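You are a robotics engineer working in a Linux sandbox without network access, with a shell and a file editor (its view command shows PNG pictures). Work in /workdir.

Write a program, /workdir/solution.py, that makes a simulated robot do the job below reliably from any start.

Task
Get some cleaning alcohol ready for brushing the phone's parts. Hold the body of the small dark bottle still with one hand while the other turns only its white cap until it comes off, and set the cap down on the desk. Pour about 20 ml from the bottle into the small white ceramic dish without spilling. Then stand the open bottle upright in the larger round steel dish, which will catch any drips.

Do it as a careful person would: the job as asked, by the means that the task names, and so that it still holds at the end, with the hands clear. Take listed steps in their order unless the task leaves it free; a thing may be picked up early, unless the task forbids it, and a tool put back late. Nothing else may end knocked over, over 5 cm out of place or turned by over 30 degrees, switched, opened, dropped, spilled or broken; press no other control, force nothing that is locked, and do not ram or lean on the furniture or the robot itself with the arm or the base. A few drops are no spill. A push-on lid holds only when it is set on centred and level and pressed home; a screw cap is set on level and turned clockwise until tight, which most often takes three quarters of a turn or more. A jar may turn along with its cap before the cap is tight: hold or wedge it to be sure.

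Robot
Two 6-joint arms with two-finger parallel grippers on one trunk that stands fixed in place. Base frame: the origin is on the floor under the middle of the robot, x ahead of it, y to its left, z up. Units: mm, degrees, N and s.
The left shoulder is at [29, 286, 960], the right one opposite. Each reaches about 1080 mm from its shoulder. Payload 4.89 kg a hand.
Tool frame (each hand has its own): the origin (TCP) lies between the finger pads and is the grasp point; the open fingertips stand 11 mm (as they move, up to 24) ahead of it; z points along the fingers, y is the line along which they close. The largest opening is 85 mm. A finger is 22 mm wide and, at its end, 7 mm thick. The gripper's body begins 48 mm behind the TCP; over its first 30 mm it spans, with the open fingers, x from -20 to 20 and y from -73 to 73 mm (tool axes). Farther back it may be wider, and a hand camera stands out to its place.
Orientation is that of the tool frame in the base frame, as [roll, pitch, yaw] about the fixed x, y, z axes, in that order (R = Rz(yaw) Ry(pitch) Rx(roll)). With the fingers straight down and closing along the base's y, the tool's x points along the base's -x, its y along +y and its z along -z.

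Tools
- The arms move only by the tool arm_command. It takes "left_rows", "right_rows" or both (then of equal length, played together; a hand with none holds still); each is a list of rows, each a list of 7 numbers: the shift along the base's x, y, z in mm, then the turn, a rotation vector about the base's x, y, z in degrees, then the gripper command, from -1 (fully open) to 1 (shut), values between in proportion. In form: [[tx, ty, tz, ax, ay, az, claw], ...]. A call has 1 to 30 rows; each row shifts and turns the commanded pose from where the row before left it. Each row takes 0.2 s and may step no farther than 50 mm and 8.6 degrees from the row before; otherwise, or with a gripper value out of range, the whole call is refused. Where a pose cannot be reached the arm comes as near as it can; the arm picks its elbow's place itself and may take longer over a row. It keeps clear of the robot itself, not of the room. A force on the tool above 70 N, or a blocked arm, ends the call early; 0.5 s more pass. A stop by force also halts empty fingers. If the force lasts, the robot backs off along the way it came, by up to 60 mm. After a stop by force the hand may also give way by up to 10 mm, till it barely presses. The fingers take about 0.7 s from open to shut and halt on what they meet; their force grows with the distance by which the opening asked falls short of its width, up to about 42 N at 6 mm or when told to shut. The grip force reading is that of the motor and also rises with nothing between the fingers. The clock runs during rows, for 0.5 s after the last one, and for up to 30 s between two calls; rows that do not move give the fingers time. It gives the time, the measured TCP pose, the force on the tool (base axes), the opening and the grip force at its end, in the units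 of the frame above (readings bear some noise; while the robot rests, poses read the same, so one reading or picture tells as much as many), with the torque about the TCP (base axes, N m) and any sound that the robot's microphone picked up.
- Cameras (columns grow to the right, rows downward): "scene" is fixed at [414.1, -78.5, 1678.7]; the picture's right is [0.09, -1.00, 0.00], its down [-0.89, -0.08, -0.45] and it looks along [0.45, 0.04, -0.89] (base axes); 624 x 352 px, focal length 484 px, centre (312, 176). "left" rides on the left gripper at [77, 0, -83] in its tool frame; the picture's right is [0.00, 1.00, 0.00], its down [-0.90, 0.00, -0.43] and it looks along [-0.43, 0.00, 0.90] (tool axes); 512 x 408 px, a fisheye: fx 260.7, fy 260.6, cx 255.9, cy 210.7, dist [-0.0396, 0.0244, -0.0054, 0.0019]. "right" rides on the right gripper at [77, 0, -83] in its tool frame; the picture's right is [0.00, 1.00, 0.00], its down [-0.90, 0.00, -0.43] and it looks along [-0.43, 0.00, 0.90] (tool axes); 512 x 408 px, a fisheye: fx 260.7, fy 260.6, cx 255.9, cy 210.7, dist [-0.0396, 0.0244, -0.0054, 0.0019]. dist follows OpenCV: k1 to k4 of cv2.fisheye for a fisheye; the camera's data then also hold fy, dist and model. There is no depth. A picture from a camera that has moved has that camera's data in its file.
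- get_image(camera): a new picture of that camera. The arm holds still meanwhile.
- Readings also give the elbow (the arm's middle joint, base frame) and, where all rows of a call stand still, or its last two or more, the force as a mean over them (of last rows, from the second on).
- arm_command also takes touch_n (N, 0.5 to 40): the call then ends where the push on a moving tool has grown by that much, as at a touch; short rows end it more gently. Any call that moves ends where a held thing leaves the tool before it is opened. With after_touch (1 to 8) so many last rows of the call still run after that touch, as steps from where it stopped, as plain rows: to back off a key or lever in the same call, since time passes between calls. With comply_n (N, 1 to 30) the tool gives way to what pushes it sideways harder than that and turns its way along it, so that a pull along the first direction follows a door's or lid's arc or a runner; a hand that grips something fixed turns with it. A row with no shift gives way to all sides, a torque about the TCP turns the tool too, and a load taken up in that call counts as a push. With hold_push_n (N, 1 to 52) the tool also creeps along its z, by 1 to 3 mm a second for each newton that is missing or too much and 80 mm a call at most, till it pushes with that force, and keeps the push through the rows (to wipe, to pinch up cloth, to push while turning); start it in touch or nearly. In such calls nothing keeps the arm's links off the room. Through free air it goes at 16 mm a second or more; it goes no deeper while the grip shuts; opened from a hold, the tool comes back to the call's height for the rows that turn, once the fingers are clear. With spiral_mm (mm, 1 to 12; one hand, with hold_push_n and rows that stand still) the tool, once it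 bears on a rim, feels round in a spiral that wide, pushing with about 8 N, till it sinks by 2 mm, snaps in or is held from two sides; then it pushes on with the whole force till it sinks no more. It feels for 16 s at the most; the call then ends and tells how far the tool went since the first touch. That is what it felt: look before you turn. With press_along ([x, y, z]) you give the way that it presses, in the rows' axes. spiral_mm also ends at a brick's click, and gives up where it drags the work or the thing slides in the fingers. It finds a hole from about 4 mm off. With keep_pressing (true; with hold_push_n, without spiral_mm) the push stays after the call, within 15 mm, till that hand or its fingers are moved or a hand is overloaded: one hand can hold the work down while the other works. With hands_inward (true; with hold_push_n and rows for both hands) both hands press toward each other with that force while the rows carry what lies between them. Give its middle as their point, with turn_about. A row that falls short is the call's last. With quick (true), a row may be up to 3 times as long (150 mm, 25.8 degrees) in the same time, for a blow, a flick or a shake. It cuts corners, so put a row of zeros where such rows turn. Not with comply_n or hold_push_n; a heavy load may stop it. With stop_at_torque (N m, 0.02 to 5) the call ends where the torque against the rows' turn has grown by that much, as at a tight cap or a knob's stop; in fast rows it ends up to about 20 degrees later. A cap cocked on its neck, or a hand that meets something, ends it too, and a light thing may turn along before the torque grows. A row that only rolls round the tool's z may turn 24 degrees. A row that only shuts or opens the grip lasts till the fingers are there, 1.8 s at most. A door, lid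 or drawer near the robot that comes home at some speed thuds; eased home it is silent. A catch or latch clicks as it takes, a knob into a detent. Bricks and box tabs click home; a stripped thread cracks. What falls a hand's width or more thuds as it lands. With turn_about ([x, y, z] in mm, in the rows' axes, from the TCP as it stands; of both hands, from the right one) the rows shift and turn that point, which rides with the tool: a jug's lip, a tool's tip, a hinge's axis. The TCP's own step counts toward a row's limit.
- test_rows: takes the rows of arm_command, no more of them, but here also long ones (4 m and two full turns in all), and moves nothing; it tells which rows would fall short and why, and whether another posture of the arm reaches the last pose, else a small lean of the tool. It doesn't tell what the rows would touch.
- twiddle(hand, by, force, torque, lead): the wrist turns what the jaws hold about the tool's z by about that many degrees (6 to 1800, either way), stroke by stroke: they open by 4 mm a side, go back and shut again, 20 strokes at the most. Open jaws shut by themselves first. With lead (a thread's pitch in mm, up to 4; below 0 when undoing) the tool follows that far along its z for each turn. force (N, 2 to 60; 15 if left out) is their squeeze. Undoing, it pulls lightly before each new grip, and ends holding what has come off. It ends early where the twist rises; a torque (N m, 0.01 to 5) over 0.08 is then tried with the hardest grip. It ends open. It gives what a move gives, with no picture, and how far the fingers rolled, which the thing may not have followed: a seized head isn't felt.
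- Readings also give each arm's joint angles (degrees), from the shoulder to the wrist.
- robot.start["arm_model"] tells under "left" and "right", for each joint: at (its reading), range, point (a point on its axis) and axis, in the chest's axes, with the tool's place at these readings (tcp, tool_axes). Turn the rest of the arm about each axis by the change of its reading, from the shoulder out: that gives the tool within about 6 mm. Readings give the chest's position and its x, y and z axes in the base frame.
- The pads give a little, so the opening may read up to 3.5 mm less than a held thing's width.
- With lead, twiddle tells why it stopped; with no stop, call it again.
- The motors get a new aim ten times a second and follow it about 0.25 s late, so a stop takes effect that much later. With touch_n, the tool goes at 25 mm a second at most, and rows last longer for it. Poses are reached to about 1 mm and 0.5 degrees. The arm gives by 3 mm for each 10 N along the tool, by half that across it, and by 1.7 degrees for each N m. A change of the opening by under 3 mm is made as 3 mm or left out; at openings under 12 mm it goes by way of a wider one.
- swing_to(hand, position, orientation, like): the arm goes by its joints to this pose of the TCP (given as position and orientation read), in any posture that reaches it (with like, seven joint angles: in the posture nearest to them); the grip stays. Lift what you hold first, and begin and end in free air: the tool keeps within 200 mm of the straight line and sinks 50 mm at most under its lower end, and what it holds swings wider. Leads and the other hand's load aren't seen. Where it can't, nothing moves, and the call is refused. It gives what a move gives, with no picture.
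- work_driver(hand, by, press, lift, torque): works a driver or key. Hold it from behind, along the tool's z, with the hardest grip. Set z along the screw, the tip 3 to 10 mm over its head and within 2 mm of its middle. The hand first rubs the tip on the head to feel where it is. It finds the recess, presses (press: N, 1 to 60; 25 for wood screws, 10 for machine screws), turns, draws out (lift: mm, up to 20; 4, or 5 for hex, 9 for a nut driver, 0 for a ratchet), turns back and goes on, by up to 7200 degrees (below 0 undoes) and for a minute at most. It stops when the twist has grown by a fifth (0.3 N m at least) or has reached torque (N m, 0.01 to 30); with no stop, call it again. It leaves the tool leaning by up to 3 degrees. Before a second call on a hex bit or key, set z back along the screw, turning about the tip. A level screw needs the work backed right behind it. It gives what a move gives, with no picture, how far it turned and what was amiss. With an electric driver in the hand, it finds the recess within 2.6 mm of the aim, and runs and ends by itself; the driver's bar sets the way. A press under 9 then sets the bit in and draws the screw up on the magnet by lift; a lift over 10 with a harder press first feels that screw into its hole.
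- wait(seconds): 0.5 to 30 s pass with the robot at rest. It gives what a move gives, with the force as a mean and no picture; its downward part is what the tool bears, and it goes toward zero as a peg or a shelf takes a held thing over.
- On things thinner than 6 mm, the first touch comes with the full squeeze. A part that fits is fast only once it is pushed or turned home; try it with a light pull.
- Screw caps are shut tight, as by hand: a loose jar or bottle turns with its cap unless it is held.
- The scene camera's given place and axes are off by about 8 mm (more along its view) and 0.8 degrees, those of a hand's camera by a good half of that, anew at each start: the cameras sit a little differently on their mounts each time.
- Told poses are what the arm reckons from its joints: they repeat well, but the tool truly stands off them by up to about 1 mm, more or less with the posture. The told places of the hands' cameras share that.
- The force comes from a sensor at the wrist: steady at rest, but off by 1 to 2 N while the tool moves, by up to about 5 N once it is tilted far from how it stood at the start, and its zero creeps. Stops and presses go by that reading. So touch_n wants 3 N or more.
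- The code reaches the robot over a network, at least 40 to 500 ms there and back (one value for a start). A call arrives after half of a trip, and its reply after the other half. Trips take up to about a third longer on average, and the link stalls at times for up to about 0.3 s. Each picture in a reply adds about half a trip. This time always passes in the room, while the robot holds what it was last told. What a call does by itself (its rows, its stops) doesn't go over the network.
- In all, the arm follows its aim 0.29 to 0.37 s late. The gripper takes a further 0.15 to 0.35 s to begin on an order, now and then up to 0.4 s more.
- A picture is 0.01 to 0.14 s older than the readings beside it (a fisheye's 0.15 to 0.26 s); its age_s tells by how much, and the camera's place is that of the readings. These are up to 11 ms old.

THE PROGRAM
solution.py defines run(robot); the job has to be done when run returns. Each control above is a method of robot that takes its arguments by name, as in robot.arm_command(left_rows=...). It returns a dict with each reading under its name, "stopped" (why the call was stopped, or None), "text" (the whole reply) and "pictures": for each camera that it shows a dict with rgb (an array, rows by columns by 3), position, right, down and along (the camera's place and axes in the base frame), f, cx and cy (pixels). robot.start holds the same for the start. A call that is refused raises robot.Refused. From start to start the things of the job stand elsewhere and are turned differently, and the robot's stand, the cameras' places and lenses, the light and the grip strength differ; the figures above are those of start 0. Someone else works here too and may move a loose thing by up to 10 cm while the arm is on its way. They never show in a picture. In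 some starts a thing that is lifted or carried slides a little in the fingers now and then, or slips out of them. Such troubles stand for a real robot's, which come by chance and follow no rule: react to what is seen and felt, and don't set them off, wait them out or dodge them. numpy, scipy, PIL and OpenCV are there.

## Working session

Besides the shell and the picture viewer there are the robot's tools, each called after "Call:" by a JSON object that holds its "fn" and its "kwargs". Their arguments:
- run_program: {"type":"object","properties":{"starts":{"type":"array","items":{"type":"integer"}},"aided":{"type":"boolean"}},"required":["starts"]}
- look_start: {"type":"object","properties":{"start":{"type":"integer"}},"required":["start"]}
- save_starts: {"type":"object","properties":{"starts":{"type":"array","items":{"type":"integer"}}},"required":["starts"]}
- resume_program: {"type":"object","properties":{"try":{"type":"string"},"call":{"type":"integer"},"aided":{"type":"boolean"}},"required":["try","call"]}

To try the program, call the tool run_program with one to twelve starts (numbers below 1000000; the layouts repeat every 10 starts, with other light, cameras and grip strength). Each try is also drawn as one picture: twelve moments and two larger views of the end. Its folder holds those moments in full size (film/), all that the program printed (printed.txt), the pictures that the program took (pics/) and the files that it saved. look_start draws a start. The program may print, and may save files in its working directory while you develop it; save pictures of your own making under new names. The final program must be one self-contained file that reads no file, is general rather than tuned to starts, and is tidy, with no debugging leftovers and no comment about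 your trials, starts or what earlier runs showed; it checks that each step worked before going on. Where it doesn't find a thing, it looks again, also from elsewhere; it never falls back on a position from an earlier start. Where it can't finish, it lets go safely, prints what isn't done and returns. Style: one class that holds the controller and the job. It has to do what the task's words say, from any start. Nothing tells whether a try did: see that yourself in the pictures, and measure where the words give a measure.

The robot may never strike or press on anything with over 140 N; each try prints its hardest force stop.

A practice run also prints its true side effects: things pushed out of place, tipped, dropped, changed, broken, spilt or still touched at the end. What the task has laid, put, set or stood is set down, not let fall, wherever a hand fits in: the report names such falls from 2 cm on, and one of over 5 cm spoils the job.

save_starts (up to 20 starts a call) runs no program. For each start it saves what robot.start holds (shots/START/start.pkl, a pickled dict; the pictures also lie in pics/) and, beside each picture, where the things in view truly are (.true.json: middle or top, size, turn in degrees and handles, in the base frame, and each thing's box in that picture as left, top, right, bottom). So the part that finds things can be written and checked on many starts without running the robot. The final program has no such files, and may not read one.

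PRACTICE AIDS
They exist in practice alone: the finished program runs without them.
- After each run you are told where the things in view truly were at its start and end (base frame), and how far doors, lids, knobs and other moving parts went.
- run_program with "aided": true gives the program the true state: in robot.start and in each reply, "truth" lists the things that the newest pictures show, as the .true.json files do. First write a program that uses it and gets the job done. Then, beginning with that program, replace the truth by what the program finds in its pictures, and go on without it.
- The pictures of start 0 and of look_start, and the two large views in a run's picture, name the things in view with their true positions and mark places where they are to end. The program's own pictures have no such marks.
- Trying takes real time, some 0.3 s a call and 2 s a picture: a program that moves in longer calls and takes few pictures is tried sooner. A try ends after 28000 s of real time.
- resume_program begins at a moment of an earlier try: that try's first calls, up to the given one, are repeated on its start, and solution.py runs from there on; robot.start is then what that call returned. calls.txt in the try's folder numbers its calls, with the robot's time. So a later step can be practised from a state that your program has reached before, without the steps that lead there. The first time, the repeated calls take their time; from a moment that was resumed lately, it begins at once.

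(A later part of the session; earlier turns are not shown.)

View /workdir/m.png

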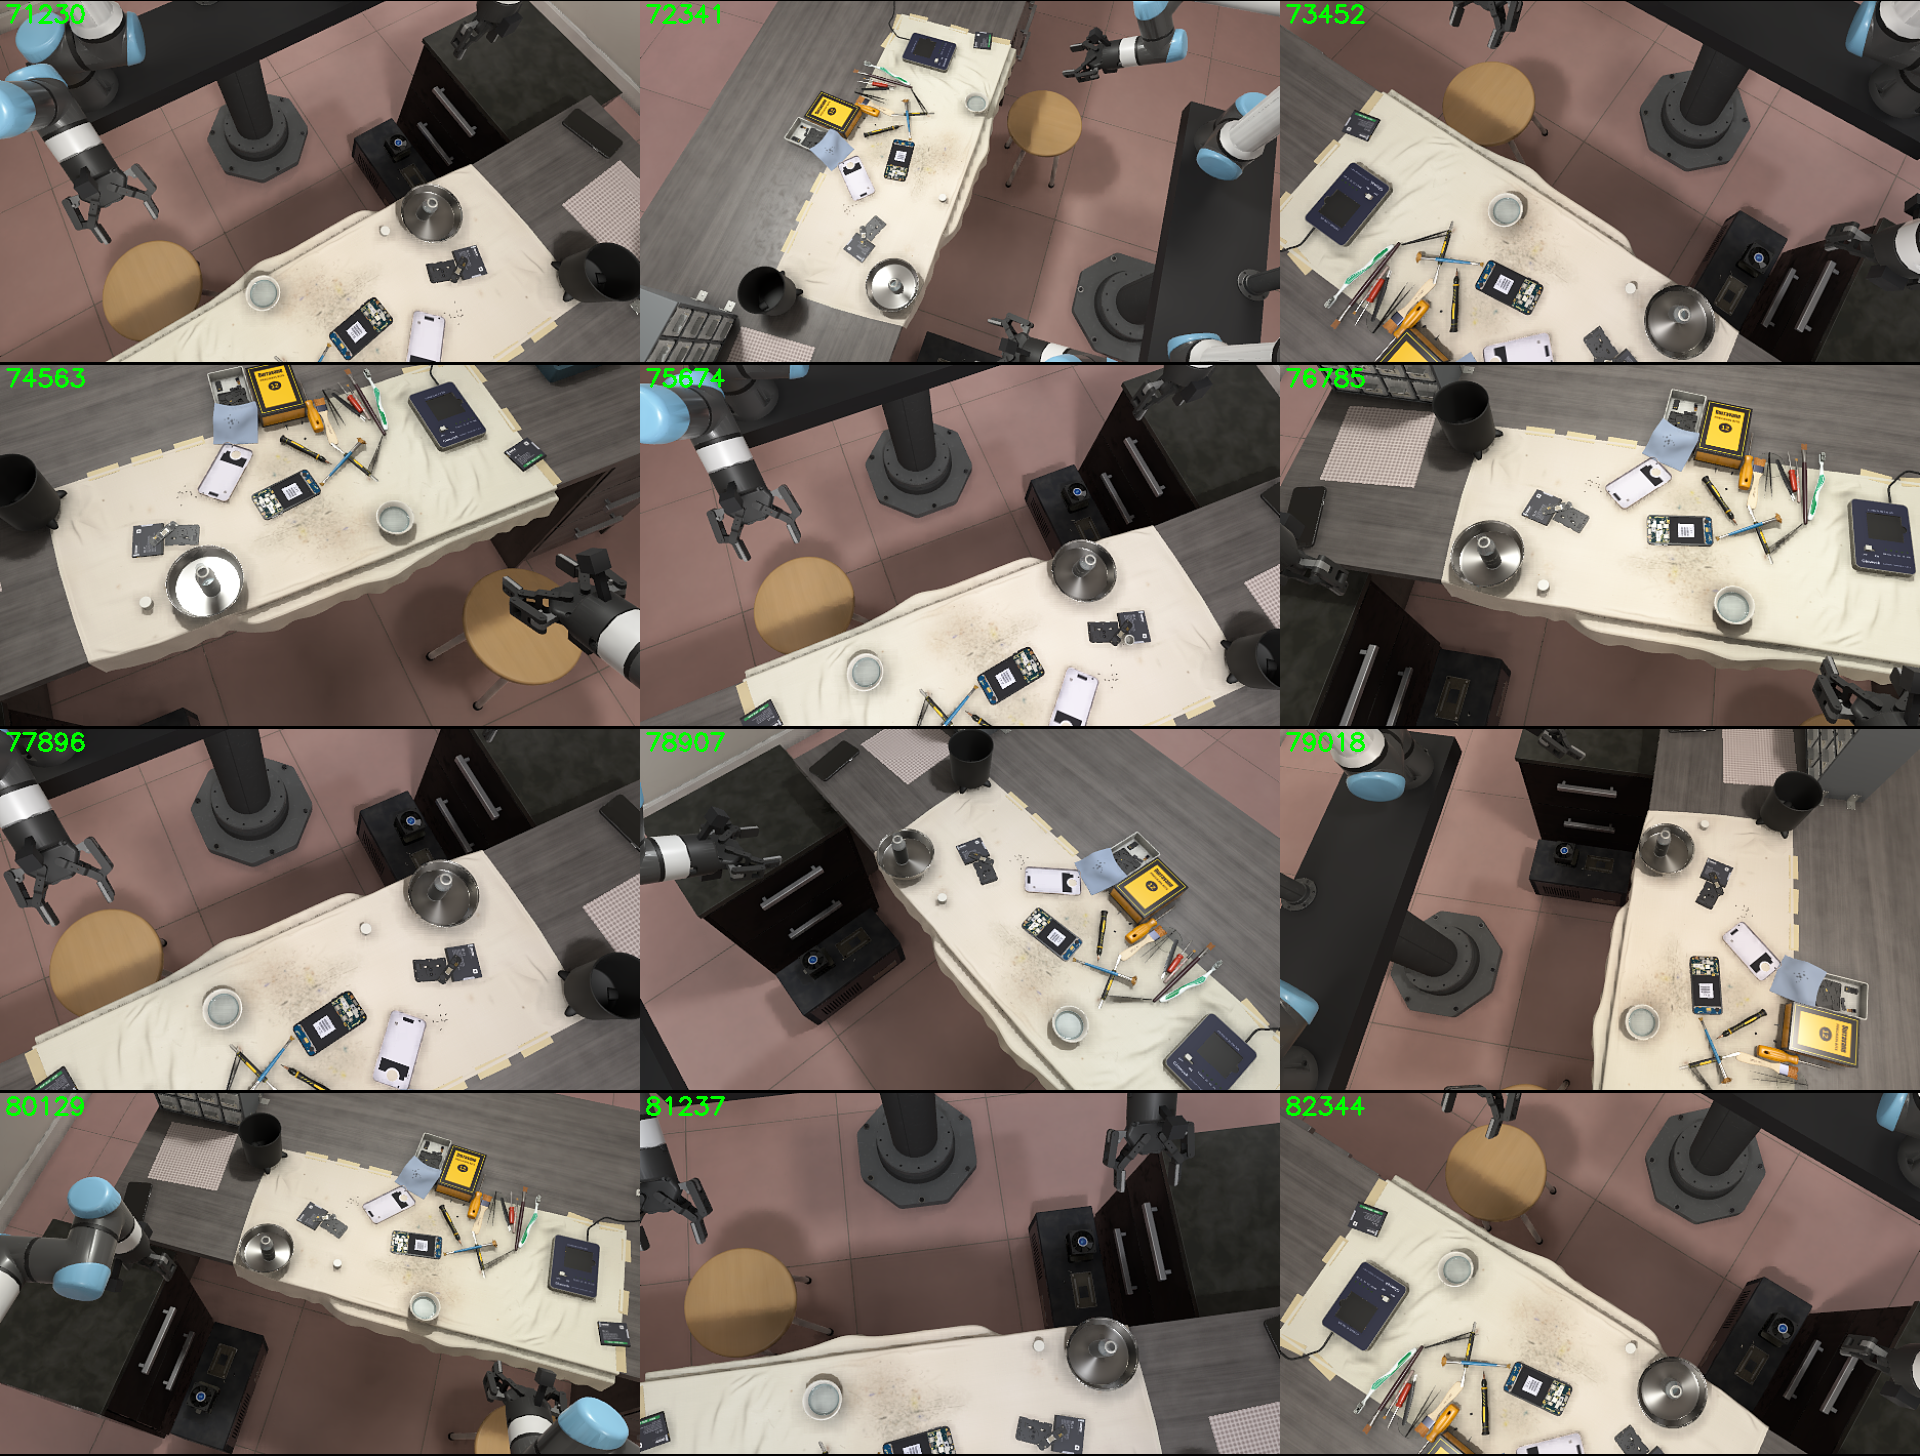

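View /workdir/runs/026_start75674/film.png

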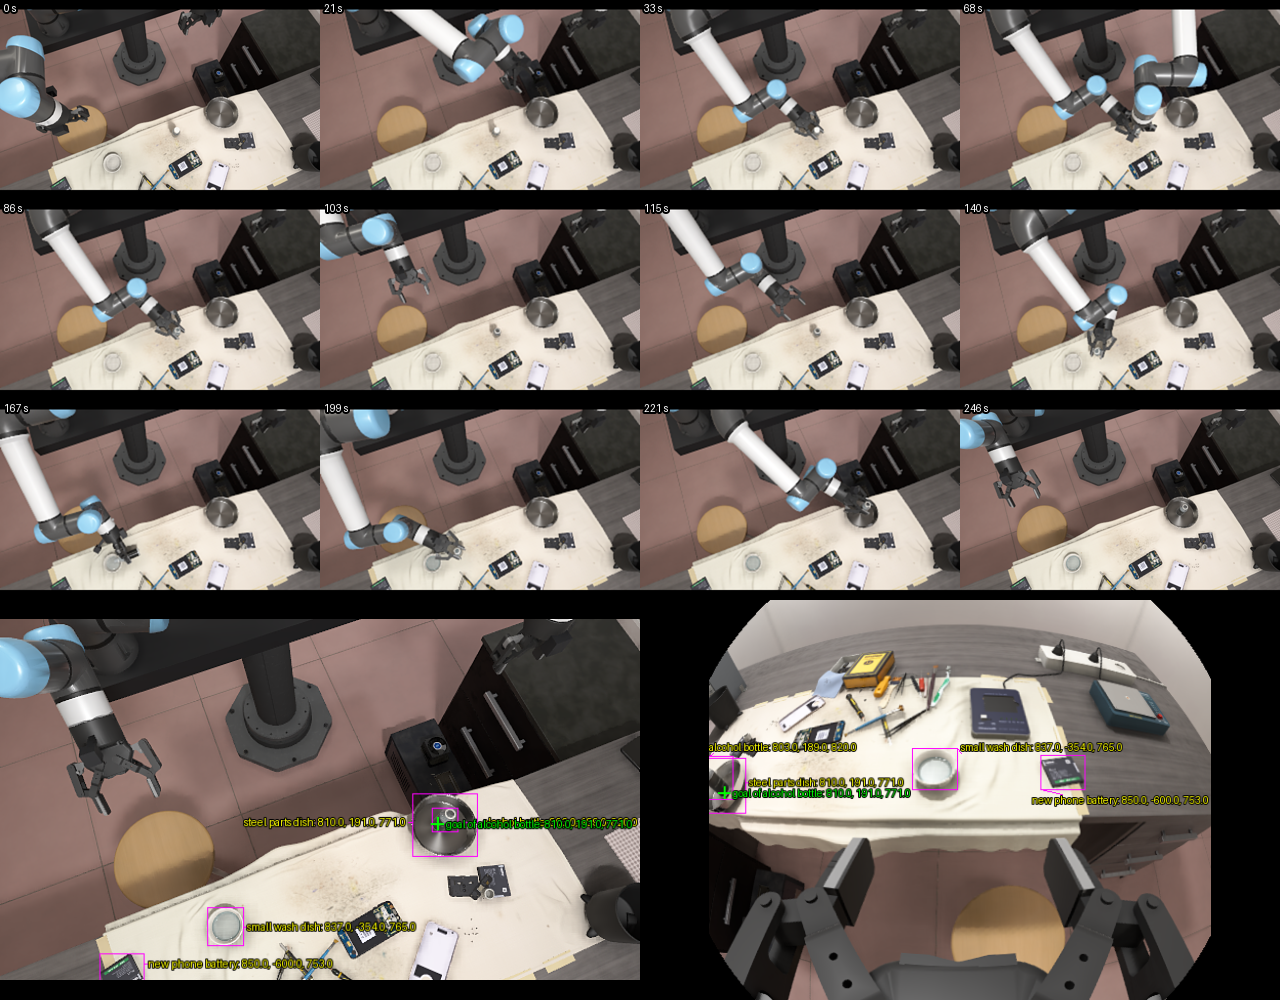

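```bash
cd /workdir; cmp solution.py dev/final_clean2.py && echo identical; python3 -m py_compile solution.py && echo compiles; wc -l solution.py; grep -n "^class \|^def \|^import \|^from " solution.py; echo '--- file use / leftovers:'; grep -n -i "open(\|imwrite\|imread\|pickle\|np.save\|np.load\|truth\|debug\|TODO" solution.py; echo '--- comments:'; grep -n "#" solution.py | head -80
```

```text
identical
compiles
1157 solution.py
5:import itertools
7:import cv2
8:import numpy as np
9:from scipy.ndimage import map_coordinates
10:from scipy.spatial.transform import Rotation
98:def unit(v):
102:def turn(axis, degrees):
106:def rotation_between(start, end):
110:def spokes(degrees):
116:def bearing(v):
120:def span(a, b):
125:def on_desk(xy):
130:def desk_grid(step):
134:def tool_axes(heading, pitch):
142:def climb(score, start, steps, rounds=4):
159:def make_view(picture, tcp, axes):
168:def project(view, points):
176:def sample(layer, uv):
180:def step_across(view, layer, points, towards, pixels):
187:def blank_out(view, mask, points):
191:def clear_mask(view, opening):
208:def mount_error(views):
229:def bottle_likeness(view, feet):
252:def bottle_match(view, feet, tops, capped, pixels):
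286:def fit_standing_bottle(view, guess, capped):
296:def held_pose(holds):
303:def fit_held_bottle(view, hold, capped):
317:def surface_heights(tilt_cos):
326:def level_edges(view, foot, top):
345:def spill_tilt(level):
351:def rim_likeness(view, dish, step):
378:def fit_dish(view, dish, guess):
397:def fit_thing(thing, view, guess, capped):
401:def locate(thing, views, capped, near=None):
428:def free_room(views, places):
452:def new_spot(before, after, gone, come):
485:class Job:
1156:def run(robot):
--- file use / leftovers:
--- comments:
14:DESK_X = (640.0, 1030.0)            # the part of the desk that is searched
17:SHADOW = np.array([-0.6, 0, 0])     # how the lamp behind the desk casts a shadow, for each mm of height
18:NUDGE_MM = 130.0                    # how far a thing is looked for round its last place
20:# The bottle, with heights from its foot.
28:# The tilt at which the liquid stops running out, for each level that is then left in the upright bottle.
32:# Radius and height of the things as they stand on the desk.
35:# The round edges of the dishes: radius, height, the part that shows (from the far side round to either hand),
36:# what the picture does across it going outward, and its weight.
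45:GRIP_Z, GRIP_PITCH = 58.0, 10.0     # where the fingers take the bottle, and how far they point down
46:# Edges of an open finger pad (tool axes): from, to, the way to the lighter side, and the number of samples.
52:# Corners of a hull round a gripper that holds the bottle (tool axes).
56:# The arms.
61:SIDE_REACH = 1025.0                 # from the arm's first axis, for a grasp from the side
62:TOP_REACH, LEAN_REACH = 868.0, 945.0    # the same from above, on an upright and on a leaning bottle
63:WRIST_Z = 366.0                     # from the bottle's foot to the wrist of the hand on its cap
64:CLEAR_Z = DESK_Z + 175              # the height at which an empty hand travels
65:# Where the right hand looks at the desk from: position, heading and pitch.
69:# How well a picture has to match.
70:SURE = {'bottle': 0.58, 'ceramic': 0.41, 'steel': 0.45}     # to find a thing
71:LIKELY = {'bottle': 0.47, 'ceramic': 0.3, 'steel': 0.43}    # to confirm its known place
72:HALF_HIDDEN = 0.3                                           # the same for the bottle between the fingers
73:CAP_SURE, LEVEL_SURE = 0.42, 0.014                          # to find a dropped cap, and the liquid's level
75:# The job.
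77:HOLD = np.array([0.0, 0.0, -1.0, GRIP_PITCH])       # the bottle's shift and lean in the fingers, as it should be
78:HOLD_LEEWAY = np.array([9.0, 4.0, 9.0, 8.0])        # beyond this it is taken anew
79:SLIP = np.array([3.0, 3.0, 3.0, 1.5])               # beyond this the pouring is broken off
80:APPROACH = ((125, 55, 25), (50, 9, 10), (0, 0, 3))  # how far back and up the hand stops, and the leeway there
81:CARRY_Z, LEG_MM = 14.0, 90.0                        # how high the bottle is carried, and how far between looks
82:ROOM_WANTED = {'bottle': 30.0, 'cap': 65.0}         # bare desk round a thing that is set down
83:SHUN_MM = 70.0                                      # how far to keep from where a setting down was blocked
84:CAP_GRIP_Z, CAP_HEADING = 123.0, 150.0              # the left TCP over the bottle's foot, and that hand's turn
85:CAP_BERTH = 140.0                                   # how far the bottle has to be from a cap that is picked up
86:POUR_WAY, POUR_HEADING = np.array([0.0, -1.0, 0.0]), -32.0      # where the bottle tips to, and the hand points
87:POUR_START = 120.0                                  # the upright bottle's distance from the ceramic dish
88:LIP_SHORT, LIP_Z = 12.0, 49.0                       # the lip's place: short of the dish's middle, over the desk
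91:STOW_START, STOW_SHORT, STOW_LEEWAY = 140.0, 10.0, 48.0         # distances from the steel dish's middle
92:# Where a free hand looks at the steel dish from: position (y is from the dish), heading and pitch.
96:# ---------------------------------------------------------------- geometry
157:# ---------------------------------------------------------------- pictures
227:# ---------------------------------------------------------------- the bottle
349:# ---------------------------------------------------------------- the dishes
371:    if dish == 'ceramic':       # there is nothing dark in it
426:# ---------------------------------------------------------------- the desk
483:# ---------------------------------------------------------------- the job
500:        self.mount = {hand: np.zeros(3) for hand in HANDS}      # how far each camera sits from its told place
501:        self.place = {}             # where the things stand on the desk
502:        self.room = None            # how much bare desk lies round each place
503:        self.first_views = None     # the desk as it was found
505:        self.holder = None          # the hand that has the bottle
506:        self.hold = None            # how the bottle sits in it
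510:        self.full_level = None      # the level in the bottle before pouring
523:            print('Not done:', name)        # the rest does not depend on where the cap lies
548:    # ------------------------------------------------------------ moving
640:    # ------------------------------------------------------------ looking
725:    # ------------------------------------------------------------ planning
765:    # ------------------------------------------------------------ handling the bottle
892:    # ------------------------------------------------------------ the cap
1035:    # ------------------------------------------------------------ pouring
1116:    # ------------------------------------------------------------ the steel dish
```

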